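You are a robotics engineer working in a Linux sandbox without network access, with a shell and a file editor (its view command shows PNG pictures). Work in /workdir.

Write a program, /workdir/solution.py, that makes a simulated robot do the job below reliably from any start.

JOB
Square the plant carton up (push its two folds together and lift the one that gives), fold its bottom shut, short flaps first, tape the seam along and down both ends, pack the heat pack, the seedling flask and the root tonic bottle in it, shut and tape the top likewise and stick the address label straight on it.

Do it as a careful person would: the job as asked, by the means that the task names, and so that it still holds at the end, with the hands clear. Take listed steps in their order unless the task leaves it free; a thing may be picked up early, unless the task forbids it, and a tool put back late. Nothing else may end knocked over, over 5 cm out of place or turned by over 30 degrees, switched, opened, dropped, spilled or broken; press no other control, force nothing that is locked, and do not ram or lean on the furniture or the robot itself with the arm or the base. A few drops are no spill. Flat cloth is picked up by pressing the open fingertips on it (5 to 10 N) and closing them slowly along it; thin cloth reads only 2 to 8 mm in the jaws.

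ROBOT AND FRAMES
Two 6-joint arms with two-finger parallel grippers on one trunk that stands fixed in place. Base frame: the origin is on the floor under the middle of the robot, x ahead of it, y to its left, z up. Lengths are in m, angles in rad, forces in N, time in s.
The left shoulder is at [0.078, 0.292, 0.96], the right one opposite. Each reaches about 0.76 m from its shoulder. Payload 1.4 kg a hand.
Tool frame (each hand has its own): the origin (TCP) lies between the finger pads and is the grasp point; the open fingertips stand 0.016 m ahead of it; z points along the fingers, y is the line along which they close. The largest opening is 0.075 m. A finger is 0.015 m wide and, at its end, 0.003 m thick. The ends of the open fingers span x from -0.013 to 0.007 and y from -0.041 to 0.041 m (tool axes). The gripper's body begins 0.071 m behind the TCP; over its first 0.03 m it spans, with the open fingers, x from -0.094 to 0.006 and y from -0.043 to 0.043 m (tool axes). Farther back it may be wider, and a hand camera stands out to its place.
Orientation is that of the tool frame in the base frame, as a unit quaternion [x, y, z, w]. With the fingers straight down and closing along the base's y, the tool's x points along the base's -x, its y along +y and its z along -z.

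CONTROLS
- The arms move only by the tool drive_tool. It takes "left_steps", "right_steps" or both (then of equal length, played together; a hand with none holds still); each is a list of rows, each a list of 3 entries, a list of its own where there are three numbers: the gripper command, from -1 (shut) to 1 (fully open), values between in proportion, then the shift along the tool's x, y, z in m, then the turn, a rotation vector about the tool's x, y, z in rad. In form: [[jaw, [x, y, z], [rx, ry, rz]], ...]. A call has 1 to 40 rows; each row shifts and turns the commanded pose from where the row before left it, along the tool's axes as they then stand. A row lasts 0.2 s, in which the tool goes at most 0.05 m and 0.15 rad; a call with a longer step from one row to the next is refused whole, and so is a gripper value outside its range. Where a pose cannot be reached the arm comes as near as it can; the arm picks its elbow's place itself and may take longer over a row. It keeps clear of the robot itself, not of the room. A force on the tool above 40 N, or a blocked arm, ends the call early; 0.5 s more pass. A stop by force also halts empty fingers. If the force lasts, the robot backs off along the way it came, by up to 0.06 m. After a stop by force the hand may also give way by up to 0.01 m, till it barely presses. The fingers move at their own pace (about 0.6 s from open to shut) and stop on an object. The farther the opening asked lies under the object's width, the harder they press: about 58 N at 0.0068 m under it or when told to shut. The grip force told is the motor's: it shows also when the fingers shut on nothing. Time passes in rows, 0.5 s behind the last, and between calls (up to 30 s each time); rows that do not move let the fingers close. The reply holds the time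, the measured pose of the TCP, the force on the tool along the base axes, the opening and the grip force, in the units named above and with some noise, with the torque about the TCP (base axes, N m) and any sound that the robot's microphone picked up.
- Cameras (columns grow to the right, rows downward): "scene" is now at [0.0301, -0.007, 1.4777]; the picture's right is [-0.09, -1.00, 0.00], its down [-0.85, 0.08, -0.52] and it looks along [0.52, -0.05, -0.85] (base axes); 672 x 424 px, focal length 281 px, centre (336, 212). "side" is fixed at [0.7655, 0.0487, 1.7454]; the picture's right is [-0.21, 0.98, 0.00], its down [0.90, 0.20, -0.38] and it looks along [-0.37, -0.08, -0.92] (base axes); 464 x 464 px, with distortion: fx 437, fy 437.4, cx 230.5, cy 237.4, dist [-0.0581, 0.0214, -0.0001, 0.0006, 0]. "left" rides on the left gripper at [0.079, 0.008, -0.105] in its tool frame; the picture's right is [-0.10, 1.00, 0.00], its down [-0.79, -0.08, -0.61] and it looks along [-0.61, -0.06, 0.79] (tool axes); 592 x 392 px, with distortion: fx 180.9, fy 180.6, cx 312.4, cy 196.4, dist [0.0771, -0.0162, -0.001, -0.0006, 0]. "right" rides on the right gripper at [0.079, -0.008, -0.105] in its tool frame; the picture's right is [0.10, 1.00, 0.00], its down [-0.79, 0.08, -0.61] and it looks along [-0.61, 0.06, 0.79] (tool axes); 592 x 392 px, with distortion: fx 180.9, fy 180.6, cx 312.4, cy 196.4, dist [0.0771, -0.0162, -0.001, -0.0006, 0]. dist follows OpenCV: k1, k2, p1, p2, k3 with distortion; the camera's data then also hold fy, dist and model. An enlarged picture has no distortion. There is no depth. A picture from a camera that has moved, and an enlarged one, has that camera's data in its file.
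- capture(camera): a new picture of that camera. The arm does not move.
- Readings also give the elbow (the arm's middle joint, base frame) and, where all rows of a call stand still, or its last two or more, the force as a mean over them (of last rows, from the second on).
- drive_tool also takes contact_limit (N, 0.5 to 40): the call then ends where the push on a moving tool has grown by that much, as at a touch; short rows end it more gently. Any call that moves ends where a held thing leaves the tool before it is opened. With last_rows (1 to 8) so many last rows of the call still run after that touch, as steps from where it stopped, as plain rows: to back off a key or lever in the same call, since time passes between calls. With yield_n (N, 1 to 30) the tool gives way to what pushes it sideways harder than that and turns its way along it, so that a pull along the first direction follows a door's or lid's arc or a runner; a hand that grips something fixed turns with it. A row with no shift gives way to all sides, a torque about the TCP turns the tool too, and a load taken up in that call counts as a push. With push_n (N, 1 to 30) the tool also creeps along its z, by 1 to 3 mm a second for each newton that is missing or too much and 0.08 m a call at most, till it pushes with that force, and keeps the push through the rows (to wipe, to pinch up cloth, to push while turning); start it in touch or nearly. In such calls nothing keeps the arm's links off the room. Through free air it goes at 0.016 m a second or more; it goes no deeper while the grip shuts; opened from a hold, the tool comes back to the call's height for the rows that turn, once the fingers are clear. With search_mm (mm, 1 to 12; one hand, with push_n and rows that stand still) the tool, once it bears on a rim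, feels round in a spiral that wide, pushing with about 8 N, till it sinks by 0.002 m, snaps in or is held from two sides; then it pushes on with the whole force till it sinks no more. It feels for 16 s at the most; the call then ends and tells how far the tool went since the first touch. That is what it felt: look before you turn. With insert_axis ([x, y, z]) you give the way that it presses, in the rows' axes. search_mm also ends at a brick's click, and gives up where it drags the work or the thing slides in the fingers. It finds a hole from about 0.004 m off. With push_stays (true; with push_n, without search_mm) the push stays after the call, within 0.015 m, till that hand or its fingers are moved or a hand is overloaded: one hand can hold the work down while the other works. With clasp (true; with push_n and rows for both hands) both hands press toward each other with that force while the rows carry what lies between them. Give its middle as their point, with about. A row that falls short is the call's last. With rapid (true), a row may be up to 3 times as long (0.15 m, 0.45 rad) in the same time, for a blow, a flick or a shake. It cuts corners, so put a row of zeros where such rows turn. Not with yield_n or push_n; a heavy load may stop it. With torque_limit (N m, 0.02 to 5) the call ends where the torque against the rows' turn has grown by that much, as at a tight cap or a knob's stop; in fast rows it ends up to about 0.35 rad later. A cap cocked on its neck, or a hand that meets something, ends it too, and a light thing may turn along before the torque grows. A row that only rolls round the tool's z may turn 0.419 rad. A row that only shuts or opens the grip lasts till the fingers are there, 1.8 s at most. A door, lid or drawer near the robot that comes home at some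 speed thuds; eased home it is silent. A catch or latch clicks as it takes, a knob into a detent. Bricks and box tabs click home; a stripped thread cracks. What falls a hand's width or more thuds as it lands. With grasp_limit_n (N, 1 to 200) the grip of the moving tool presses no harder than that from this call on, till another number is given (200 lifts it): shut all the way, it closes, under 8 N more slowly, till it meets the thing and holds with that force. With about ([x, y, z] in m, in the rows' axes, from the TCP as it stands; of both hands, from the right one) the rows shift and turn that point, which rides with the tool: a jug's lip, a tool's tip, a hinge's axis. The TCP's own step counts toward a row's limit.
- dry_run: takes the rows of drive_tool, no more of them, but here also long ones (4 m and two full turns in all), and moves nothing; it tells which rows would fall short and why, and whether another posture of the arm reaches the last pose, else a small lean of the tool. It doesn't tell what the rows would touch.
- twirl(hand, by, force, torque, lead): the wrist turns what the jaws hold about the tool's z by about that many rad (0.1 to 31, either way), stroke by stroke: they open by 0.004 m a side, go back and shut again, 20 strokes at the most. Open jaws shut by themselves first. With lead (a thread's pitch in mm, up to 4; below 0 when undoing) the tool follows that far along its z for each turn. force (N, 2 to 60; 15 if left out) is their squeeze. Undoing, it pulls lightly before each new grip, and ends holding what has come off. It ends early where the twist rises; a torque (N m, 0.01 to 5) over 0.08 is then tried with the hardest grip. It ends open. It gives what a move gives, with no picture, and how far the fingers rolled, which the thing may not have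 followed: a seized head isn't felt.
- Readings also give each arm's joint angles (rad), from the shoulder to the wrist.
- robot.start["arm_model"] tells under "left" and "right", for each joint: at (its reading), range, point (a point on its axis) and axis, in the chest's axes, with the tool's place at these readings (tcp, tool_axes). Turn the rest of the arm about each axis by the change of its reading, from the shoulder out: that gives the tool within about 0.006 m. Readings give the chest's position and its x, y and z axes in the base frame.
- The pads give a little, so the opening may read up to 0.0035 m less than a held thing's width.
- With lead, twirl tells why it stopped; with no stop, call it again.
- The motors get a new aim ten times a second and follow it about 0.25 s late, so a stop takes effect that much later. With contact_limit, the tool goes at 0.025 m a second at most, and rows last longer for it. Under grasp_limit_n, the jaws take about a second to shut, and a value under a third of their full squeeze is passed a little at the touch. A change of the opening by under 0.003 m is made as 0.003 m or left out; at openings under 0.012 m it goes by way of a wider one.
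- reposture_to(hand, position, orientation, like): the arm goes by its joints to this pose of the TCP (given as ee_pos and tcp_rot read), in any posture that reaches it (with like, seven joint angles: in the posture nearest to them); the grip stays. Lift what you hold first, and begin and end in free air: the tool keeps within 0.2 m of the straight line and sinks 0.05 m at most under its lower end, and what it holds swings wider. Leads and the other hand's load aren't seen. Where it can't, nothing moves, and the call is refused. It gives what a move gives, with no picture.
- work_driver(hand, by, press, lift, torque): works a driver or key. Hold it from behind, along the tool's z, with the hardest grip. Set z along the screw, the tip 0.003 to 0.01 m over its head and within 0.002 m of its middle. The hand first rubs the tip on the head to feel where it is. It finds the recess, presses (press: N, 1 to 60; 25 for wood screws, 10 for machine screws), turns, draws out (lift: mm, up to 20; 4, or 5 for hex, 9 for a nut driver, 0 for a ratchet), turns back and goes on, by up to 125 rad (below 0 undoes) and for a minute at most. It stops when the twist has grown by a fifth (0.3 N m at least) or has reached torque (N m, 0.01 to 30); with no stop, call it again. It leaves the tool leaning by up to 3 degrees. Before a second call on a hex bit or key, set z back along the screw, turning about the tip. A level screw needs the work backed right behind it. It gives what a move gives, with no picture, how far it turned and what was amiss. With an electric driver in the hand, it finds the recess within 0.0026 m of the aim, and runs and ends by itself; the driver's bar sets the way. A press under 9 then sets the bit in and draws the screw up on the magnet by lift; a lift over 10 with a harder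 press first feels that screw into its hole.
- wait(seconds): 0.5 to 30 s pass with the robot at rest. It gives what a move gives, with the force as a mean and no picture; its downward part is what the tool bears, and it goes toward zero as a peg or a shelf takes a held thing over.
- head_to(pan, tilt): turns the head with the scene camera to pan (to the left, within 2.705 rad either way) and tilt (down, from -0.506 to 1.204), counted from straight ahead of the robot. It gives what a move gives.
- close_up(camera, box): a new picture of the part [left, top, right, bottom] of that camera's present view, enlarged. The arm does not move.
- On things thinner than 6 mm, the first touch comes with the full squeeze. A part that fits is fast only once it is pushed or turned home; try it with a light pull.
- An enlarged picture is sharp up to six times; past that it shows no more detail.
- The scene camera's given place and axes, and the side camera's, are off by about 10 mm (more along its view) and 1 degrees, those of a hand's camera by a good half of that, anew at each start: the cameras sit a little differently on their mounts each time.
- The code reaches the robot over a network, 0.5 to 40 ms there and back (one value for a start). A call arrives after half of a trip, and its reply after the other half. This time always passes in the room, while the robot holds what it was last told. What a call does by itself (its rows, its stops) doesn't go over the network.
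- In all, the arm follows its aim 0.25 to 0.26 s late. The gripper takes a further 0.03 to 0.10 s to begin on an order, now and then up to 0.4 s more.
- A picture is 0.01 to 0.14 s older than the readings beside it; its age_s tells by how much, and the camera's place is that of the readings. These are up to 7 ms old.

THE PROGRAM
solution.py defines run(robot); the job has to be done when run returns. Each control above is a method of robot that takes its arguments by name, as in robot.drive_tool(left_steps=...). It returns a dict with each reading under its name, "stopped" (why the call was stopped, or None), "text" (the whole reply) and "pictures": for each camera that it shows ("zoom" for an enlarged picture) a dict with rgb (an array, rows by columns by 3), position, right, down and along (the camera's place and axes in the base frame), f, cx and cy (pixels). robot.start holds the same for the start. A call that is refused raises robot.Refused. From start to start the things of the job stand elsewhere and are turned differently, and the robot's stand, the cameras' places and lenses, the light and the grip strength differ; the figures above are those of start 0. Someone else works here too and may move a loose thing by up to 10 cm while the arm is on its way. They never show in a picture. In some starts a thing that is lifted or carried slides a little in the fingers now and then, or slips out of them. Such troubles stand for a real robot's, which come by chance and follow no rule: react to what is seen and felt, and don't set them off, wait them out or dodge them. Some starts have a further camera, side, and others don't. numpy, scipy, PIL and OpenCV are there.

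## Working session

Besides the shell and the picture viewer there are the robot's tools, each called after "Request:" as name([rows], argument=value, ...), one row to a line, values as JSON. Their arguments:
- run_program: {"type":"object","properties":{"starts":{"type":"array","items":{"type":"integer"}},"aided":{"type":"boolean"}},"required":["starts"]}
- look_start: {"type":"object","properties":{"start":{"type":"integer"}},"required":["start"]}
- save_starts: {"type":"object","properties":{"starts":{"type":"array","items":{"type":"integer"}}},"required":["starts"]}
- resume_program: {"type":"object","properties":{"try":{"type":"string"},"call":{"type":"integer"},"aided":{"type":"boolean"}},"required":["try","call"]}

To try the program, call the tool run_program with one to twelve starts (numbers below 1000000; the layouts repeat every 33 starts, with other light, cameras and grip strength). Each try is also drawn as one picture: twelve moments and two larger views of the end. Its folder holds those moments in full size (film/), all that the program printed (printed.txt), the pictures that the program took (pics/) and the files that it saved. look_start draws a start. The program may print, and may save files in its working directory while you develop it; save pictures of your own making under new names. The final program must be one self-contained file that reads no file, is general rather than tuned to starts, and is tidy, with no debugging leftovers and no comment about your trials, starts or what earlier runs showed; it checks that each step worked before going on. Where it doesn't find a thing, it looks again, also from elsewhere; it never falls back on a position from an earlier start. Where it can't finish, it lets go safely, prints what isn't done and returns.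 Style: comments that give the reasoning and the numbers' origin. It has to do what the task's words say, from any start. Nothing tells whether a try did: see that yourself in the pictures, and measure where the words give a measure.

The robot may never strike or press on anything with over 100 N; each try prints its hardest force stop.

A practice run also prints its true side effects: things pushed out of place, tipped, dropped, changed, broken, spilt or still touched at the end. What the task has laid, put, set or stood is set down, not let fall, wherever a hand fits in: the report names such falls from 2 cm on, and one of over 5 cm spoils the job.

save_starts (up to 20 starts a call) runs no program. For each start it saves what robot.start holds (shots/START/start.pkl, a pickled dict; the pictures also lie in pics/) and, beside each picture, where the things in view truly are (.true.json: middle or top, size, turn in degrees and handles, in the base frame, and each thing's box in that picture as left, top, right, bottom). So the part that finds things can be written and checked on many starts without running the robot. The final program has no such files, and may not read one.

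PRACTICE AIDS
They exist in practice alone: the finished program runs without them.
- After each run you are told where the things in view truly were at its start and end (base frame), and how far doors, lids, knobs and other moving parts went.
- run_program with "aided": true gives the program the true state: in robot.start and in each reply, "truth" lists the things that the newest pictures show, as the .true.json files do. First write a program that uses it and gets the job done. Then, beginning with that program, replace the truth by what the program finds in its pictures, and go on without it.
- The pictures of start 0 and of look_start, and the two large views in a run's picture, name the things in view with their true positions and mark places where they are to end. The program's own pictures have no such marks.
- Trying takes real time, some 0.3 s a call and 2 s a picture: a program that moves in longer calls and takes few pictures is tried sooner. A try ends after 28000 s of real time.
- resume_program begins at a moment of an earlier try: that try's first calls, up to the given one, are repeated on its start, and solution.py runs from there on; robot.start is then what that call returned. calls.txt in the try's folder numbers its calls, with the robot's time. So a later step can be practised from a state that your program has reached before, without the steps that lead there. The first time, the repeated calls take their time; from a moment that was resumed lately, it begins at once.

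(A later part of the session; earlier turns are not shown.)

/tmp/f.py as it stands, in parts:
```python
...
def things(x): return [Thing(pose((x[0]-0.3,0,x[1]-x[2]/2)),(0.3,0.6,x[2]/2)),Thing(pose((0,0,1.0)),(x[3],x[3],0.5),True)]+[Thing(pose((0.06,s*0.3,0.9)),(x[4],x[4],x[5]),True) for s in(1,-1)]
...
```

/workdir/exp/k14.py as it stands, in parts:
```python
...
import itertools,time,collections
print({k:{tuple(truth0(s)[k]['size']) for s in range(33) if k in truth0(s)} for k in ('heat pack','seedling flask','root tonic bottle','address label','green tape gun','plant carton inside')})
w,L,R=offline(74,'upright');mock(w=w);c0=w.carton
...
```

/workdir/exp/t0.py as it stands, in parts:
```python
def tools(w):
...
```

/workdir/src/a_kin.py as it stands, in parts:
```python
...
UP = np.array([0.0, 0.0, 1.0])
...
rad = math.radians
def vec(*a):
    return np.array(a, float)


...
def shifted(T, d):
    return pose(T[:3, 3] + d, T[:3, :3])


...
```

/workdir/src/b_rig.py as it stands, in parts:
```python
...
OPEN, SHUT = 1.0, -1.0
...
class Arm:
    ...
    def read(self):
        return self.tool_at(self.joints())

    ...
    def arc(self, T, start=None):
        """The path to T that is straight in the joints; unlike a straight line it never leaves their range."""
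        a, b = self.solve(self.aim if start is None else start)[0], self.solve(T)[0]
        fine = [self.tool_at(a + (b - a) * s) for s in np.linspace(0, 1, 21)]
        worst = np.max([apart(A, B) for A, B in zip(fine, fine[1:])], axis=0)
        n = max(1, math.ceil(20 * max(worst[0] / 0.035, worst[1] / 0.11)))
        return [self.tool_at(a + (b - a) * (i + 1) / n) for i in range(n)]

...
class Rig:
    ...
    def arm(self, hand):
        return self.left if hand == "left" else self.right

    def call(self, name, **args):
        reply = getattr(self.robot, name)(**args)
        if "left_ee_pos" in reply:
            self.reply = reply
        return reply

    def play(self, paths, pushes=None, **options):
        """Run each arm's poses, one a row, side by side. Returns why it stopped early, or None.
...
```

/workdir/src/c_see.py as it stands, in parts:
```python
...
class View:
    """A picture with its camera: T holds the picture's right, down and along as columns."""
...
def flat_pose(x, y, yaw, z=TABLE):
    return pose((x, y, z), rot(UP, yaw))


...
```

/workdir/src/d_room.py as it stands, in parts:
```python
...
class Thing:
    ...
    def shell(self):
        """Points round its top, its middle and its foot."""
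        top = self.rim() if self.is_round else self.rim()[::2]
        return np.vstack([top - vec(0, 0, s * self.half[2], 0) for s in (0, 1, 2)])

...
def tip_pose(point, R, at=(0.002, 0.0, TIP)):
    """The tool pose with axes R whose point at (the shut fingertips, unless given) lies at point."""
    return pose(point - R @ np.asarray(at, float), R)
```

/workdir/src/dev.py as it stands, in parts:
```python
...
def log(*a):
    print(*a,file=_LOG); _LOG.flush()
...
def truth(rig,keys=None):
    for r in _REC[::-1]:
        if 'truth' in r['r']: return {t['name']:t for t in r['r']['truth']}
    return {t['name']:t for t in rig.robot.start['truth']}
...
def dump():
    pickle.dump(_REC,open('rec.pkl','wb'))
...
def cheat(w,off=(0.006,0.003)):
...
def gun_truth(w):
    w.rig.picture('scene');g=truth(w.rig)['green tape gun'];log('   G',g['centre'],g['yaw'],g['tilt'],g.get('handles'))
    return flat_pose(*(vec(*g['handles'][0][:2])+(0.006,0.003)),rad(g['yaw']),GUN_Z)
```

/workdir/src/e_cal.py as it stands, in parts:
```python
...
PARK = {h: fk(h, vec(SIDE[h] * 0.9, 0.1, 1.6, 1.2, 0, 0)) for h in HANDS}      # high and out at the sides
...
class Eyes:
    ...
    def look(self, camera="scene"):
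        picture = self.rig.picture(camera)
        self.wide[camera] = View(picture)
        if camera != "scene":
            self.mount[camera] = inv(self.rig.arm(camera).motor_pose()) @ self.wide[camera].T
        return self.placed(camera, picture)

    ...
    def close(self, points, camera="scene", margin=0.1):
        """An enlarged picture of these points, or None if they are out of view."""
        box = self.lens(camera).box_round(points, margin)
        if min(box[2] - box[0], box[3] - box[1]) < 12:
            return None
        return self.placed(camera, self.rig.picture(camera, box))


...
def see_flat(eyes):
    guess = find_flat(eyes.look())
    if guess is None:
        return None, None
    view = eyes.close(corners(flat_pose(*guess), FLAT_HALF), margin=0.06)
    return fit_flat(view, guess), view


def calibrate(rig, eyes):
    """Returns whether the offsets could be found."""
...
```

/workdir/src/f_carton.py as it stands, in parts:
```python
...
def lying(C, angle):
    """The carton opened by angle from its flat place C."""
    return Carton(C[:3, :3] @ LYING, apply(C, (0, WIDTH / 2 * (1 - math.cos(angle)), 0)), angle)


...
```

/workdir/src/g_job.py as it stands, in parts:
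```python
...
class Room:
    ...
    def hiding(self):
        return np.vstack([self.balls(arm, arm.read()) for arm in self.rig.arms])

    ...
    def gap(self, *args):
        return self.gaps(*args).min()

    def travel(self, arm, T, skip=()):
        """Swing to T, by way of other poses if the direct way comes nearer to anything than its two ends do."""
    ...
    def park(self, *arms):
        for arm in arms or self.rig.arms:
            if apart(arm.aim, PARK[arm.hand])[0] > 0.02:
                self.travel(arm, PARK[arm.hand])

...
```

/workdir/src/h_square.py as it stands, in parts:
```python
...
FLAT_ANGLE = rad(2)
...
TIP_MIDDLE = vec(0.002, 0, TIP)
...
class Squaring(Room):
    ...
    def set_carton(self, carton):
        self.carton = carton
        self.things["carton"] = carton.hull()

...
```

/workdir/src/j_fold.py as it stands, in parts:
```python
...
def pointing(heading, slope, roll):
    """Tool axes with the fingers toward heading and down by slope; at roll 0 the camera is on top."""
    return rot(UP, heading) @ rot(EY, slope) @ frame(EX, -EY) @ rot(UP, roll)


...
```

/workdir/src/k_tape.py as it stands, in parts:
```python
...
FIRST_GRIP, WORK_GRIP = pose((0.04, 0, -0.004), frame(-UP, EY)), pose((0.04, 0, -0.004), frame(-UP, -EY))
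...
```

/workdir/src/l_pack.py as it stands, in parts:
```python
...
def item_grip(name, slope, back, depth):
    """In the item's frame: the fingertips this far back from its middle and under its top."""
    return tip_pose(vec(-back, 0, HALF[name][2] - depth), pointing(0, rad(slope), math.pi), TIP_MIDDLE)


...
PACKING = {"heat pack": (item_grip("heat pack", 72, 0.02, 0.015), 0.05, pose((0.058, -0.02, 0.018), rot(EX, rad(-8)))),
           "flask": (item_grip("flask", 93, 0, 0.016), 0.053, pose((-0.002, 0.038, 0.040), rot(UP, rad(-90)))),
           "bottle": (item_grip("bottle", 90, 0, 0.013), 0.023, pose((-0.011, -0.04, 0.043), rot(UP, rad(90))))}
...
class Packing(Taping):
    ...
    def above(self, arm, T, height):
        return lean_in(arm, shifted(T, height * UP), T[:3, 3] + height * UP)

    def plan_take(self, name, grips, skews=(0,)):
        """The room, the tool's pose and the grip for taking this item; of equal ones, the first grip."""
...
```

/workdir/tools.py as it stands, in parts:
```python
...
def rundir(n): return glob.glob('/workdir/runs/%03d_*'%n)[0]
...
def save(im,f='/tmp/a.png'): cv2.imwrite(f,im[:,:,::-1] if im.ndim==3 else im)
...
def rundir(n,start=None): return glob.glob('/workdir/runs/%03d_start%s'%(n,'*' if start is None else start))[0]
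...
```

```bash
cd /workdir; cat > exp/d1.py <<'EOF'
def main(w):
    rig=w.rig;L,R=rig.arms;eyes=w.eyes;out=[]
    rig.call('head_to',pan=0.1,tilt=1.0)
    rig.play({a:a.arc(PARK[a.hand]) for a in rig.arms})
    log('cal',calibrate(rig,eyes))
    def keep(tag,v):
        if v is not None: out.append((tag,dict(v.__dict__),truth(rig),w.hiding(),[a.read() for a in rig.arms]))
    try:
        flat,v=see_flat(eyes);keep('flat',v);log('flat',flat)
        t=truth(rig).get('plant carton inside')
        keep('wide',eyes.look());cheat(w,(0,0))
        w.set_carton(lying(flat_pose(*flat),FLAT_ANGLE))
        for k,t in list(w.things.items()):
            if k!='carton': keep('z '+k,eyes.close(t.shell()[:,:3],margin=0.5))
        def hover(k,arm,T):
            arm.jaw=OPEN;w.travel(arm,T);keep('h '+k,eyes.look(arm.hand));keep('hz '+k,eyes.close(w.things[k].shell()[:,:3],arm.hand,0.3))
        for k in PACKING:
            try:
                room,T,g=w.plan_take(k,[PACKING[k][0]]+[item_grip(k,s,0,0.016) for s in (70,60,50,42,35)])
                hover(k,L,w.above(L,T,0.09))
            except Exception as e: log(k,repr(e))
        if 'gun' in w.things:
            G=gun_truth(w);G[:2,3]-=(0.006,0.003);hover('gun',L,shifted(G@FIRST_GRIP,0.08*UP))
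        w.park()
        l=w.things['label']
        for sl in (30,40,50,60):
            T=shifted(l.T@tip_pose(vec(0,-0.057-0.02,0),pointing(rad(90),rad(sl),rad(90)),TIP_MIDDLE),0.03*UP)
            if w.gap(R,T,('arm',))>0.01: hover('label',R,T);break
        w.park()
    finally: pickle.dump(out,open('views.pkl','wb'))
EOF
./mk exp/d1.py; sed -n 1,60p src/h_square.py
```

```text
# ------------------------------------------------------------ squaring it up

ITEMS = ("flask", "bottle", "heat pack")
FLAT_ANGLE = rad(2)
ENTRY_X = 0.374         # from here on the left wrist clears the platform with the fingers as low as 33 degrees
FAR_LIMIT = 0.645       # the leaflet's foot begins behind this
OVERBEND = rad(137)     # as far as the walls go
TIP_MIDDLE = vec(0.002, 0, TIP)
OUTER_TIP = vec(0.002, -MAX_OPENING / 2, TIP)       # the tip of the right hand's right finger
UPPER_EDGE = vec(0.002, 0.003, TIP)                 # of the shut fingertips
LOWER_EDGE = vec(0.002, -0.003, TIP)
PIN = 18
SET_TIME = 6            # s that a crease is held bent, for it takes its set slowly
DEBUG = None
LEANS = np.radians((35, 27, 20, 12))                # the more the lifting finger leans, the less it needs friction


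def rest_angle(bent):
    """Where the walls come to rest after they were bent this far."""
    return bent - rad(44) - rad(11) * math.cos(bent - rad(44))


def lifting_pose(C, angle, lean, pitch, off=0.0, x=-0.11):
    """The right hand with its outer finger against the right fold, as the right wall stands at this angle.

    The fold rests on the pad at first, the tip just under it; later the tip bears on the wall's face.
    """
    s = min(1.0, angle / rad(50))
    reach = 0.148 + off - (0.005 * math.tan(lean)) * (1 - s) - 0.008 * s
    lean += s * (LEANS[0] - lean)
    point = (x, -0.035 - reach * math.cos(angle) - 0.003 * math.sin(angle), 0.002 + reach * math.sin(angle) * (1 - 0.2 * (1 - s)))
    return tip_pose(apply(C, point), C[:3, :3] @ rot(EY, -pitch + s * (pitch - 0.2)) @ rot(EX, lean) @ frame(-UP, EY), OUTER_TIP)


class Squaring(Room):
    """The steps that turn the flat carton into a square tube."""

    def set_carton(self, carton):
        self.carton = carton
        self.things["carton"] = carton.hull()

    def see_carton(self, guess=None, shear=False):
        """Find the carton near where it should be, or failing that farther off. Returns how far off it was."""
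        guess = guess or self.carton
        for far in (False, True):
            view = self.eyes.close(guess.plates().reshape(-1, 3), margin=0.45 if far else 0.2)
            carton, fill = fit_carton(view, self.hiding(), guess, shear, far)
            off = np.abs(carton.plates() - guess.plates()).max()
            note("carton", far, carton.T[:3, 3], math.degrees(carton.angle), "fill %.3f off %.4f" % (fill, off))
            if fill > 0.8 and (far or off < 0.04):
                self.set_carton(carton)
                return off
        raise Failed("the carton is not to be seen")

    def flat_goal(self, now):
        """Where the flat carton leaves room for both hands, with the way there pushing least aside."""
        prints = {name: t.footprint() for name, t in self.things.items() if name not in ("carton", "label")}
        far = max(FAR_LIMIT, corners(flat_pose(*now), FLAT_HALF)[:, 0].max())
```

Request:
run_program(starts=[4,9,22,28,32,3], aided=true)

```text
start 4: the program ran to its end; ended at 93 s after 67 calls; force stops 0; side effects: none; picture: runs/083_start4/film.png
truly, at the start (base frame, m): heat pack middle [0.694, 0.195, 0.751], turned 8.0 degrees; plant carton inside top [0.455, 0.058, 0.818], turned -83.0 degrees; seedling flask middle [0.46, 0.244, 0.779], turned -16.0 degrees; root tonic bottle middle [0.676, 0.113, 0.781], turned -168.0 degrees; address label middle [0.585, -0.337, 0.815], turned -118.0 degrees; plant carton left bottom flap middle [0.411, 0.088, 0.748], turned to 0.0 degrees (shut 90.0, open 0.0); plant carton front bottom flap middle [0.411, 0.053, 0.742], turned to 0.0 degrees (shut 90.0, open 0.0); plant carton back bottom flap middle [0.429, -0.096, 0.751], turned to 0.0 degrees (shut 90.0, open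 0.0); plant carton left wall middle [0.5, 0.099, 0.748], turned to 2.0 degrees (shut 90.0, open 0.0); plant carton back wall middle [0.522, -0.085, 0.751], turned to 178.0 degrees (shut 90.0, open 0.0); plant carton left top flap middle [0.589, 0.11, 0.748], turned to 0.0 degrees (shut 90.0, open 0.0); plant carton front top flap middle [0.597, 0.075, 0.742], turned to 0.0 degrees (shut 90.0, open 0.0); plant carton back top flap middle [0.615, -0.074, 0.751], turned to 0.0 degrees (shut 90.0, open 0.0)
truly, at the end (base frame, m): heat pack middle [0.694, 0.195, 0.751], turned 8.0 degrees; plant carton inside top [0.455, 0.058, 0.818], turned -83.0 degrees; seedling flask middle [0.46, 0.244, 0.779], turned -16.0 degrees; root tonic bottle middle [0.676, 0.113, 0.781], turned -168.0 degrees; address label middle [0.585, -0.337, 0.815], turned -118.0 degrees; pot deck middle [0.568, -0.595, 0.754], turned -2.0 degrees; parts block middle [0.458, -0.82, 0.748], turned -90.0 degrees; level float middle [0.458, -0.863, 0.789], turned -90.0 degrees
truly, parts that move: plant carton left bottom flap turns from 90 (shut) to 0 (open) degrees: 0 at the start, 0 to 0 on the way, 0 at the end; plant carton front bottom flap turns from 90 (shut) to 0 (open) degrees: 0 at the start, 0 to 0 on the way, 0 at the end; plant carton back bottom flap turns from 90 (shut) to 0 (open) degrees: 0 at the start, 0 to 0 on the way, 0 at the end; plant carton left wall turns from 90 (shut) to 0 (open) degrees: 2 at the start, 2 to 2 on the way, 2 at the end; plant carton back wall turns from 90 (shut) to 0 (open) degrees: 178 at the start, 178 to 178 on the way, 178 at the end; plant carton left top flap turns from 90 (shut) to 0 (open) degrees: 0 at the start, 0 to 0 on the way, 0 at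 the end; plant carton front top flap turns from 90 (shut) to 0 (open) degrees: 0 at the start, 0 to 0 on the way, 0 at the end; plant carton back top flap turns from 90 (shut) to 0 (open) degrees: 0 at the start, 0 to 0 on the way, 0 at the end

start 9: the program ran to its end; ended at 92 s after 69 calls; force stops 0; side effects: none; picture: runs/083_start9/film.png
truly, at the start (base frame, m): heat pack middle [0.669, 0.316, 0.751], turned 94.0 degrees; plant carton inside top [0.473, 0.146, 0.818], turned -100.0 degrees; seedling flask middle [0.428, 0.324, 0.779], turned -92.0 degrees; root tonic bottle middle [0.517, 0.32, 0.781], turned -118.0 degrees; address label middle [0.461, -0.188, 0.815], turned -124.0 degrees; plant carton back bottom flap middle [0.403, 0.007, 0.751], turned to 0.0 degrees (shut 90.0, open 0.0); plant carton left bottom flap middle [0.44, 0.188, 0.748], turned to 0.0 degrees (shut 90.0, open 0.0); plant carton front bottom flap middle [0.43, 0.154, 0.742], turned to 0.0 degrees (shut 90.0, open 0.0); plant carton back wall middle [0.495, -0.01, 0.751], turned to 178.0 degrees (shut 90.0, open 0.0); label feeder middle [0.482, -0.202, 0.777], turned -124.0 degrees; plant carton left wall middle [0.529, 0.172, 0.748], turned to 2.0 degrees (shut 90.0, open 0.0); plant carton back top flap middle [0.587, -0.027, 0.751], turned to 0.0 degrees (shut 90.0, open 0.0); plant carton left top flap middle [0.617, 0.155, 0.748], turned to 0.0 degrees (shut 90.0, open 0.0); green tape gun middle [0.52, 0.478, 0.769], turned -2.0 degrees; plant carton front top flap middle [0.614, 0.12, 0.742], turned to 0.0 degrees (shut 90.0, open 0.0)
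truly, at the end (base frame, m): plant carton middle [0.522, 0.137, 0.742], turned -100.0 degrees; heat pack middle [0.669, 0.316, 0.751], turned 94.0 degrees; plant carton inside top [0.473, 0.146, 0.818], turned -100.0 degrees; seedling flask middle [0.428, 0.324, 0.779], turned -92.0 degrees; root tonic bottle middle [0.517, 0.32, 0.781], turned -118.0 degrees; address label middle [0.461, -0.188, 0.815], turned -124.0 degrees; level float middle [0.408, -0.763, 0.789], turned -90.0 degrees; parts block middle [0.408, -0.72, 0.748], turned -90.0 degrees; green tape gun middle [0.52, 0.478, 0.769], turned -2.0 degrees; level tube middle [0.408, -0.812, 0.78], turned -90.0 degrees; pot deck middle [0.518, -0.495, 0.754], turned -2.0 degrees
truly, parts that move: plant carton back bottom flap turns from 90 (shut) to 0 (open) degrees: 0 at the start, 0 to 0 on the way, 0 at the end; plant carton left bottom flap turns from 90 (shut) to 0 (open) degrees: 0 at the start, 0 to 0 on the way, 0 at the end; plant carton front bottom flap turns from 90 (shut) to 0 (open) degrees: 0 at the start, 0 to 0 on the way, 0 at the end; plant carton back wall turns from 90 (shut) to 0 (open) degrees: 178 at the start, 178 to 178 on the way, 178 at the end; plant carton left wall turns from 90 (shut) to 0 (open) degrees: 2 at the start, 2 to 2 on the way, 2 at the end; plant carton back top flap turns from 90 (shut) to 0 (open) degrees: 0 at the start, 0 to 0 on the way, 0 at the end; plant carton left top flap turns from 90 (shut) to 0 (open) degrees: 0 at the start, 0 to 0 on the way, 0 at the end; plant carton front top flap turns from 90 (shut) to 0 (open) degrees: 0 at the start, 0 to 0 on the way, 0 at the end

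start 22: the program ran to its end; ended at 92 s after 72 calls; force stops 0; side effects: none; picture: runs/083_start22/film.png
truly, at the start (base frame, m): heat pack middle [0.542, 0.188, 0.751], turned 112.0 degrees; plant carton inside top [0.426, 0.02, 0.818], turned -90.0 degrees; seedling flask middle [0.333, 0.211, 0.779], turned 162.0 degrees; root tonic bottle middle [0.64, 0.088, 0.781], turned -117.0 degrees; address label middle [0.513, -0.36, 0.815], turned -90.0 degrees; plant carton back bottom flap middle [0.382, -0.13, 0.751], turned to 0.0 degrees (shut 90.0, open 0.0); plant carton left bottom flap middle [0.386, 0.055, 0.748], turned to 0.0 degrees (shut 90.0, open 0.0); plant carton front bottom flap middle [0.382, 0.02, 0.742], turned to 0.0 degrees (shut 90.0, open 0.0); plant carton back wall middle [0.476, -0.13, 0.751], turned to 178.0 degrees (shut 90.0, open 0.0); plant carton left wall middle [0.476, 0.055, 0.748], turned to 2.0 degrees (shut 90.0, open 0.0); plant carton back top flap middle [0.57, -0.13, 0.751], turned to 0.0 degrees (shut 90.0, open 0.0); plant carton left top flap middle [0.566, 0.055, 0.748], turned to 0.0 degrees (shut 90.0, open 0.0); green tape gun middle [0.507, 0.329, 0.769], turned 2.0 degrees; plant carton front top flap middle [0.57, 0.02, 0.742], turned to 0.0 degrees (shut 90.0, open 0.0); label feeder middle [0.539, -0.36, 0.777], turned -90.0 degrees
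truly, at the end (base frame, m): plant carton middle [0.476, 0.02, 0.742], turned -90.0 degrees; heat pack middle [0.542, 0.188, 0.751], turned 112.0 degrees; plant carton inside top [0.426, 0.02, 0.818], turned -90.0 degrees; seedling flask middle [0.333, 0.211, 0.779], turned 162.0 degrees; root tonic bottle middle [0.64, 0.088, 0.781], turned -117.0 degrees; address label middle [0.513, -0.36, 0.815], turned -90.0 degrees; pot deck middle [0.518, -0.645, 0.754], turned -2.0 degrees; label feeder middle [0.539, -0.36, 0.777], turned -90.0 degrees; green tape gun middle [0.507, 0.329, 0.769], turned 2.0 degrees; parts block middle [0.408, -0.87, 0.748], turned -90.0 degrees
truly, parts that move: plant carton back bottom flap turns from 90 (shut) to 0 (open) degrees: 0 at the start, 0 to 0 on the way, 0 at the end; plant carton left bottom flap turns from 90 (shut) to 0 (open) degrees: 0 at the start, 0 to 0 on the way, 0 at the end; plant carton front bottom flap turns from 90 (shut) to 0 (open) degrees: 0 at the start, 0 to 0 on the way, 0 at the end; plant carton back wall turns from 90 (shut) to 0 (open) degrees: 178 at the start, 178 to 178 on the way, 178 at the end; plant carton left wall turns from 90 (shut) to 0 (open) degrees: 2 at the start, 2 to 2 on the way, 2 at the end; plant carton back top flap turns from 90 (shut) to 0 (open) degrees: 0 at the start, 0 to 0 on the way, 0 at the end; plant carton left top flap turns from 90 (shut) to 0 (open) degrees: 0 at the start, 0 to 0 on the way, 0 at the end; plant carton front top flap turns from 90 (shut) to 0 (open) degrees: 0 at the start, 0 to 0 on the way, 0 at the end

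start 28: the program ran to its end; ended at 93 s after 69 calls; force stops 0; side effects: none; picture: runs/083_start28/film.png
truly, at the start (base frame, m): heat pack middle [0.716, 0.251, 0.751], turned 86.0 degrees; plant carton inside top [0.488, 0.125, 0.818], turned -108.0 degrees; seedling flask middle [0.419, 0.301, 0.779], turned -144.0 degrees; root tonic bottle middle [0.516, 0.322, 0.781], turned -29.0 degrees; address label middle [0.459, -0.263, 0.815], turned -113.0 degrees; plant carton left bottom flap middle [0.46, 0.17, 0.748], turned to 0.0 degrees (shut 90.0, open 0.0); plant carton back bottom flap middle [0.4, -0.005, 0.751], turned to 0.0 degrees (shut 90.0, open 0.0); plant carton front bottom flap middle [0.446, 0.138, 0.742], turned to 0.0 degrees (shut 90.0, open 0.0); plant carton back wall middle [0.49, -0.033, 0.751], turned to 178.0 degrees (shut 90.0, open 0.0); plant carton left wall middle [0.546, 0.143, 0.748], turned to 2.0 degrees (shut 90.0, open 0.0); label feeder middle [0.483, -0.273, 0.777], turned -113.0 degrees; green tape gun middle [0.558, 0.435, 0.769], turned 3.0 degrees; plant carton back top flap middle [0.579, -0.062, 0.751], turned to 0.0 degrees (shut 90.0, open 0.0); plant carton left top flap middle [0.632, 0.116, 0.748], turned to 0.0 degrees (shut 90.0, open 0.0); plant carton front top flap middle [0.625, 0.081, 0.742], turned to 0.0 degrees (shut 90.0, open 0.0)
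truly, at the end (base frame, m): plant carton middle [0.535, 0.11, 0.742], turned -108.0 degrees; heat pack middle [0.716, 0.251, 0.751], turned 86.0 degrees; plant carton inside top [0.488, 0.125, 0.818], turned -108.0 degrees; seedling flask middle [0.419, 0.301, 0.779], turned -144.0 degrees; root tonic bottle middle [0.516, 0.322, 0.781], turned -29.0 degrees; address label middle [0.459, -0.263, 0.815], turned -113.0 degrees; parts block middle [0.458, -0.77, 0.748], turned -90.0 degrees; level float middle [0.458, -0.813, 0.789], turned -90.0 degrees; pot deck middle [0.568, -0.545, 0.754], turned -2.0 degrees; label feeder middle [0.483, -0.273, 0.777], turned -113.0 degrees; green tape gun middle [0.558, 0.435, 0.769], turned 3.0 degrees; level tube middle [0.458, -0.862, 0.78], turned -90.0 degrees
truly, parts that move: plant carton left bottom flap turns from 90 (shut) to 0 (open) degrees: 0 at the start, 0 to 0 on the way, 0 at the end; plant carton back bottom flap turns from 90 (shut) to 0 (open) degrees: 0 at the start, 0 to 0 on the way, 0 at the end; plant carton front bottom flap turns from 90 (shut) to 0 (open) degrees: 0 at the start, 0 to 0 on the way, 0 at the end; plant carton back wall turns from 90 (shut) to 0 (open) degrees: 178 at the start, 178 to 178 on the way, 178 at the end; plant carton left wall turns from 90 (shut) to 0 (open) degrees: 2 at the start, 2 to 2 on the way, 2 at the end; plant carton back top flap turns from 90 (shut) to 0 (open) degrees: 0 at the start, 0 to 0 on the way, 0 at the end; plant carton left top flap turns from 90 (shut) to 0 (open) degrees: 0 at the start, 0 to 0 on the way, 0 at the end; plant carton front top flap turns from 90 (shut) to 0 (open) degrees: 0 at the start, 0 to 0 on the way, 0 at the end

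start 32: the program ran to its end; ended at 77 s after 61 calls; force stops 0; side effects: none; picture: runs/083_start32/film.png
truly, at the start (base frame, m): heat pack middle [0.694, -0.018, 0.751], turned 107.0 degrees; plant carton inside top [0.484, 0.151, 0.818], turned -103.0 degrees; seedling flask middle [0.425, 0.32, 0.779], turned 136.0 degrees; root tonic bottle middle [0.654, 0.334, 0.781], turned -152.0 degrees; address label middle [0.651, -0.184, 0.815], turned -118.0 degrees; pot deck middle [0.568, -0.495, 0.754], turned -2.0 degrees; parts block middle [0.458, -0.72, 0.748], turned -90.0 degrees; level float middle [0.458, -0.763, 0.789], turned -90.0 degrees
truly, at the end (base frame, m): heat pack middle [0.694, -0.018, 0.751], turned 107.0 degrees; plant carton inside top [0.484, 0.151, 0.818], turned -103.0 degrees; seedling flask middle [0.425, 0.32, 0.779], turned 136.0 degrees; root tonic bottle middle [0.654, 0.334, 0.781], turned -152.0 degrees; address label middle [0.651, -0.184, 0.815], turned -118.0 degrees; green tape gun middle [0.597, 0.441, 0.769], turned 1.0 degrees; plant carton left top flap middle [0.627, 0.154, 0.748], turned to 0.0 degrees (shut 90.0, open 0.0); plant carton left wall middle [0.54, 0.174, 0.748], turned to 2.0 degrees (shut 90.0, open 0.0); plant carton front top flap middle [0.624, 0.119, 0.742], turned to 0.0 degrees (shut 90.0, open 0.0); plant carton left bottom flap middle [0.452, 0.194, 0.748], turned to 0.0 degrees (shut 90.0, open 0.0); plant carton front bottom flap middle [0.44, 0.16, 0.742], turned to 0.0 degrees (shut 90.0, open 0.0); parts block middle [0.458, -0.72, 0.748], turned -90.0 degrees; level float middle [0.458, -0.763, 0.789], turned -90.0 degrees; carton leaflet middle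 [0.871, 0.02, 0.873], turned -90.0 degrees; plant carton back top flap middle [0.591, -0.027, 0.751], turned to 0.0 degrees (shut 90.0, open 0.0); plant carton back wall middle [0.499, -0.006, 0.751], turned to 178.0 degrees (shut 90.0, open 0.0)
truly, parts that move: plant carton left bottom flap turns from 90 (shut) to 0 (open) degrees: 0 at the start, 0 to 0 on the way, 0 at the end; plant carton front bottom flap turns from 90 (shut) to 0 (open) degrees: 0 at the start, 0 to 0 on the way, 0 at the end; plant carton left wall turns from 90 (shut) to 0 (open) degrees: 2 at the start, 2 to 2 on the way, 2 at the end; plant carton back bottom flap turns from 90 (shut) to 0 (open) degrees: 0 at the start, 0 to 0 on the way, 0 at the end; plant carton right bottom flap turns from 90 (shut) to 0 (open) degrees: -0 at the start, -0 to -0 on the way, -0 at the end; plant carton back wall turns from 90 (shut) to 0 (open) degrees: 178 at the start, 178 to 178 on the way, 178 at the end; plant carton left top flap turns from 90 (shut) to 0 (open) degrees: 0 at the start, 0 to 0 on the way, 0 at the end; plant carton right wall turns from 90 (shut) to 0 (open) degrees: 2 at the start, 2 to 2 on the way, 2 at the end
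EXC    ~~~~~~~~^^^^^^^
  File "solution.py", line 1006, in travel
    raise Failed("the %s arm cannot reach where it has to go" % arm.hand)
<run_path>.Failed: the left arm cannot reach where it has to go

start 3: the program ran to its end; ended at 95 s after 72 calls; force stops 0; side effects: none; picture: runs/083_start3/film.png
truly, at the start (base frame, m): plant carton middle [0.432, 0.06, 0.742], turned -57.0 degrees; heat pack middle [0.628, 0.202, 0.751], turned -160.0 degrees; plant carton inside top [0.39, 0.033, 0.818], turned -57.0 degrees; seedling flask middle [0.387, 0.236, 0.779], turned -88.0 degrees; root tonic bottle middle [0.644, 0.113, 0.781], turned -167.0 degrees; address label middle [0.4, -0.296, 0.815], turned -104.0 degrees; plant carton back bottom flap middle [0.434, -0.117, 0.751], turned to 0.0 degrees (shut 90.0, open 0.0); plant carton front bottom flap middle [0.353, 0.009, 0.742], turned to 0.0 degrees (shut 90.0, open 0.0); plant carton left bottom flap middle [0.337, 0.04, 0.748], turned to 0.0 degrees (shut 90.0, open 0.0); plant carton left wall middle [0.412, 0.089, 0.748], turned to 2.0 degrees (shut 90.0, open 0.0); plant carton left top flap middle [0.488, 0.138, 0.748], turned to 0.0 degrees (shut 90.0, open 0.0); label feeder middle [0.425, -0.303, 0.777], turned -104.0 degrees; plant carton back wall middle [0.513, -0.066, 0.751], turned to 178.0 degrees (shut 90.0, open 0.0); plant carton front top flap middle [0.51, 0.111, 0.742], turned to 0.0 degrees (shut 90.0, open 0.0); green tape gun middle [0.494, 0.368, 0.769], turned 0.0 degrees; plant carton back top flap middle [0.592, -0.015, 0.751], turned to 0.0 degrees (shut 90.0, open 0.0)
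truly, at the end (base frame, m): plant carton middle [0.432, 0.06, 0.742], turned -57.0 degrees; heat pack middle [0.628, 0.202, 0.751], turned -160.0 degrees; plant carton inside top [0.39, 0.033, 0.818], turned -57.0 degrees; seedling flask middle [0.387, 0.236, 0.779], turned -88.0 degrees; root tonic bottle middle [0.644, 0.113, 0.781], turned -167.0 degrees; address label middle [0.4, -0.296, 0.815], turned -104.0 degrees; label feeder middle [0.425, -0.303, 0.777], turned -104.0 degrees; pot deck middle [0.518, -0.595, 0.754], turned -2.0 degrees; green tape gun middle [0.494, 0.368, 0.769], turned 0.0 degrees; parts block middle [0.408, -0.82, 0.748], turned -90.0 degrees; level float middle [0.408, -0.863, 0.789], turned -90.0 degrees
truly, parts that move: plant carton back bottom flap turns from 90 (shut) to 0 (open) degrees: 0 at the start, 0 to 0 on the way, 0 at the end; plant carton front bottom flap turns from 90 (shut) to 0 (open) degrees: 0 at the start, 0 to 0 on the way, 0 at the end; plant carton left bottom flap turns from 90 (shut) to 0 (open) degrees: 0 at the start, 0 to 0 on the way, 0 at the end; plant carton left wall turns from 90 (shut) to 0 (open) degrees: 2 at the start, 2 to 2 on the way, 2 at the end; plant carton left top flap turns from 90 (shut) to 0 (open) degrees: 0 at the start, 0 to 0 on the way, 0 at the end; plant carton back wall turns from 90 (shut) to 0 (open) degrees: 178 at the start, 178 to 178 on the way, 178 at the end; plant carton front top flap turns from 90 (shut) to 0 (open) degrees: 0 at the start, 0 to 0 on the way, 0 at the end; plant carton back top flap turns from 90 (shut) to 0 (open) degrees: 0 at the start, 0 to 0 on the way, 0 at the end
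```

```bash
cd /workdir; for s in 4 9 22 28 32 3; do head -5 runs/083_start$s/log.txt | cut -c1-200; done; cat >> tools.py <<'EOF'
def views(n,start):
    out={}
    for tag,d,t,h,T in pickle.load(open(rundir(n,start)+'/views.pkl','rb')):
        v=View.__new__(View);v.__dict__.update(d);v.truth=t;v.hiding=h;v.tools=T;out[tag]=v
    return out
def tile(ims,cols,W,f='/tmp/a.png'):
    ims=[cv2.resize(i if i.ndim==3 else np.dstack([i]*3),(W,W*i.shape[0]//i.shape[1]),interpolation=cv2.INTER_AREA) for i in ims];H=max(i.shape[0] for i in ims)
    ims=[np.pad(i,((0,H-i.shape[0]),(0,0),(0,0))) for i in ims];ims+=[ims[0]*0]*(-len(ims)%cols)
    save(np.vstack([np.hstack(ims[i:i+cols]) for i in range(0,len(ims),cols)]),f)
EOF
python3 - <<'EOF'
exec(open('/workdir/tools.py').read())
V={s:views(83,s) for s in (4,9,22,28,32,3)}
tile([v['wide'].rgb for v in V.values()],2,800)
tile([v[k].rgb for s,v in V.items() if s in (9,22,3) for k in ('z flask','z bottle','z heat pack','z gun','z label')],5,330,'/tmp/b.png')
EOF
```

```text
[44] calibration [0.4 0.2 0.7 0.2 0.6 0.1 0.4 0.3 0.2 0.6 0.2 0.2 0.2 0.3 0.5 0.4 0.2 0.3]
[44] scene [-0.002  -0.0022  0.0113  0.0077 -0.0061 -0.0011] [ 0.5082 -0.0169  0.1196]
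cal True
flat [ 0.5082 -0.0168  0.1197]
{'heat pack': [0.694, 0.195, 0.751], 'flask': [0.46, 0.244, 0.779], 'bottle': [0.676, 0.113, 0.781], 'label': [0.585, -0.337, 0.815], 'feeder': [0.608, -0.349, 0.778]}
[44] calibration [0.6 0.2 0.5 0.4 0.9 0.2 0.4 0.6 0.2 0.5 0.3 0.5 0.1 1.  0.3 0.2 0.6 1.2]
[44] scene [ 0.0014  0.0018  0.0119 -0.0024  0.0063 -0.0018] [ 0.4992  0.0719 -0.1775]
cal True
flat [ 0.4992  0.0719 -0.1772]
{'heat pack': [0.669, 0.316, 0.751], 'flask': [0.428, 0.324, 0.779], 'bottle': [0.517, 0.32, 0.781], 'label': [0.461, -0.188, 0.815], 'gun': [0.52, 0.478, 0.769], 'feeder': [0.483, -0.203, 0.778]}
[44] calibration [0.3 0.5 0.2 0.3 0.2 0.8 0.3 0.2 0.2 0.3 0.2 0.4 0.2 0.4 0.9 0.5 0.2 0.4]
[44] scene [ 0.0013  0.0002 -0.0025 -0.0021  0.0073 -0.005 ] [ 0.4751 -0.0507  0.0057]
cal True
flat [ 0.4751 -0.0507  0.0052]
{'heat pack': [0.542, 0.188, 0.751], 'flask': [0.333, 0.211, 0.779], 'bottle': [0.64, 0.088, 0.781], 'feeder': [0.539, -0.36, 0.778], 'label': [0.513, -0.36, 0.815], 'gun': [0.507, 0.329, 0.769]}
[44] calibration [0.2 0.3 0.5 0.4 0.8 0.3 0.3 0.3 0.3 0.2 0.3 0.5 0.3 0.2 0.3 0.3 0.2 0.2]
[44] scene [ 0.0054 -0.0027 -0.004  -0.0026 -0.0001  0.0027] [ 0.5207  0.0338 -0.3163]
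cal True
flat [ 0.5208  0.0338 -0.3183]
{'heat pack': [0.716, 0.251, 0.751], 'flask': [0.419, 0.301, 0.779], 'bottle': [0.516, 0.322, 0.781], 'feeder': [0.483, -0.273, 0.778], 'label': [0.459, -0.263, 0.815], 'gun': [0.558, 0.435, 0.769]}
[44] calibration [0.7 0.8 0.4 0.3 0.3 0.2 0.2 0.4 0.4 0.2 0.5 0.3 0.2 0.4 0.1 0.1 0.4 1.2]
[44] scene [-0.0001  0.001  -0.0084  0.0045  0.0005  0.0018] [ 0.5058  0.0715 -0.2108]
cal True
flat [ 0.5058  0.0715 -0.2109]
{'heat pack': [0.694, -0.018, 0.751], 'flask': [0.425, 0.32, 0.779], 'bottle': [0.654, 0.334, 0.781], 'label': [0.651, -0.184, 0.815], 'gun': [0.597, 0.441, 0.769], 'feeder': [0.674, -0.196, 0.778]}
[44] calibration [0.2 0.3 0.3 0.2 0.2 0.4 0.3 0.2 0.2 0.3 0.4 0.2 0.2 0.3 0.6 0.5 0.3 0.4]
[44] scene [-0.0016  0.0028 -0.0024 -0.006  -0.0008 -0.0048] [ 0.4819 -0.0064  0.5748]
cal True
flat [ 0.482  -0.0064  0.5742]
{'heat pack': [0.628, 0.202, 0.751], 'flask': [0.387, 0.236, 0.779], 'bottle': [0.644, 0.113, 0.781], 'feeder': [0.425, -0.302, 0.778], 'label': [0.4, -0.296, 0.815], 'gun': [0.494, 0.368, 0.769]}
```

View /tmp/a.png

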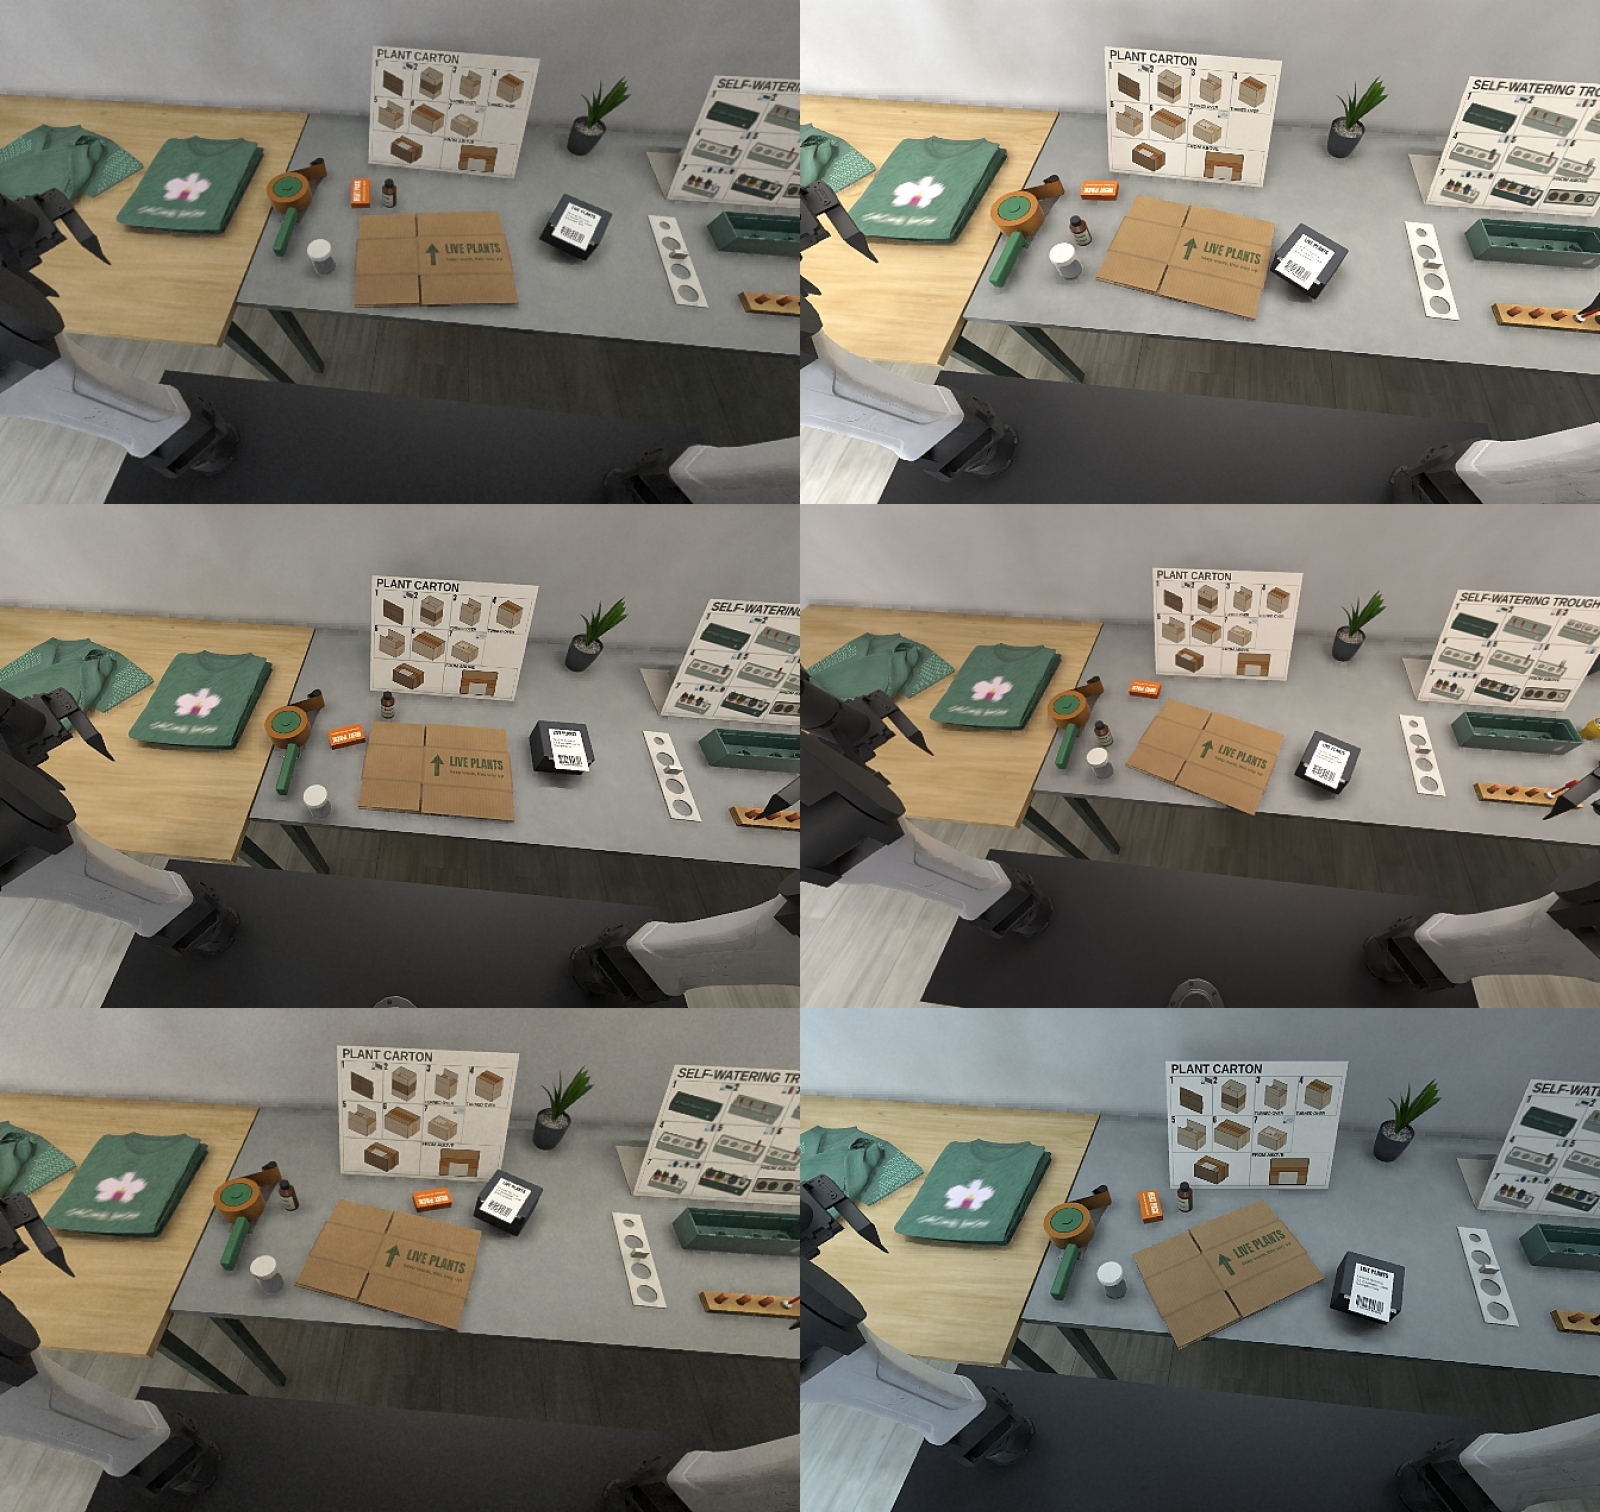

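View /tmp/b.png

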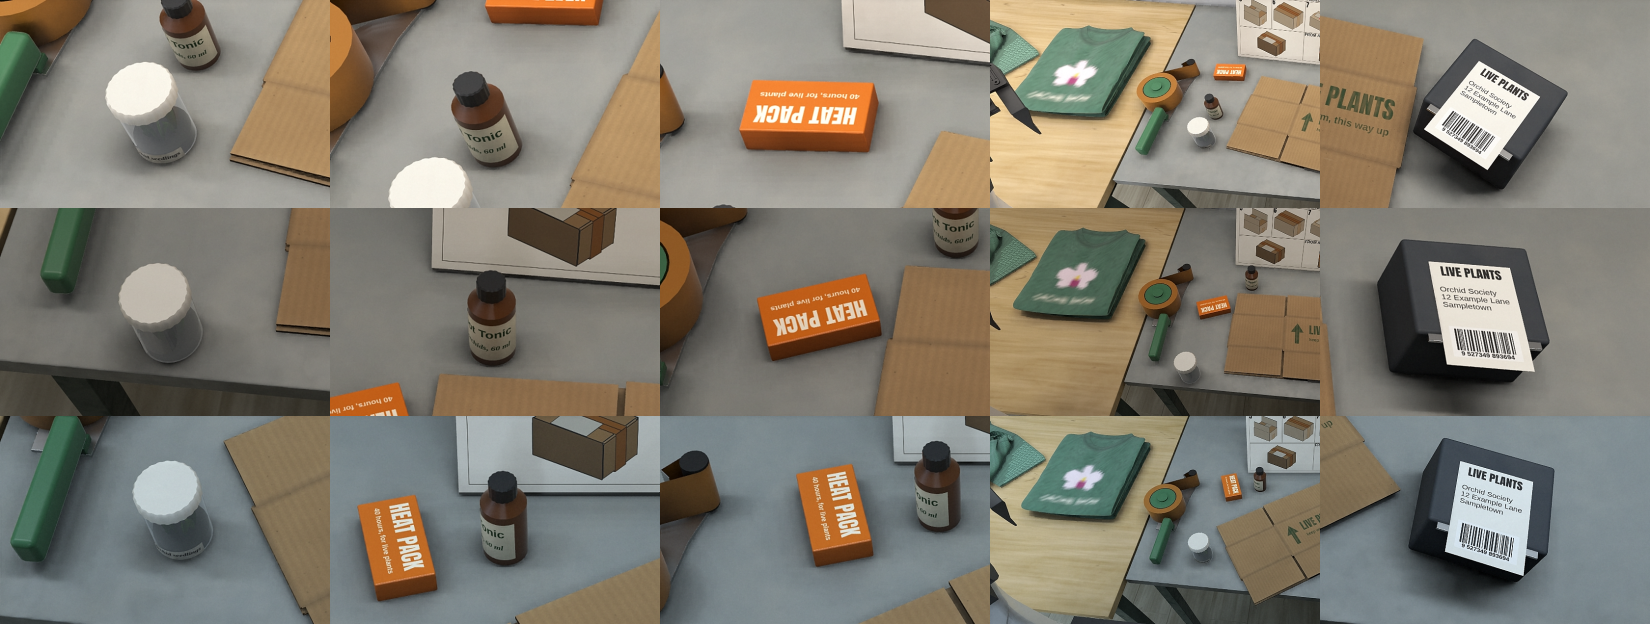

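```bash
cd /workdir; python3 - <<'EOF'
exec(open('/workdir/tools.py').read())
V={s:views(83,s) for s in (9,22,3)}
tile([v[p+k].rgb for s,v in V.items() for p in (('h ','hz ') if s!=3 else ('hz ',)) for k in ('flask','bottle','heat pack','gun','label') ],5,330)
EOF
```

```text
Traceback (most recent call last):
  File "<stdin>", line 3, in <module>
KeyError: 'h heat pack'
```

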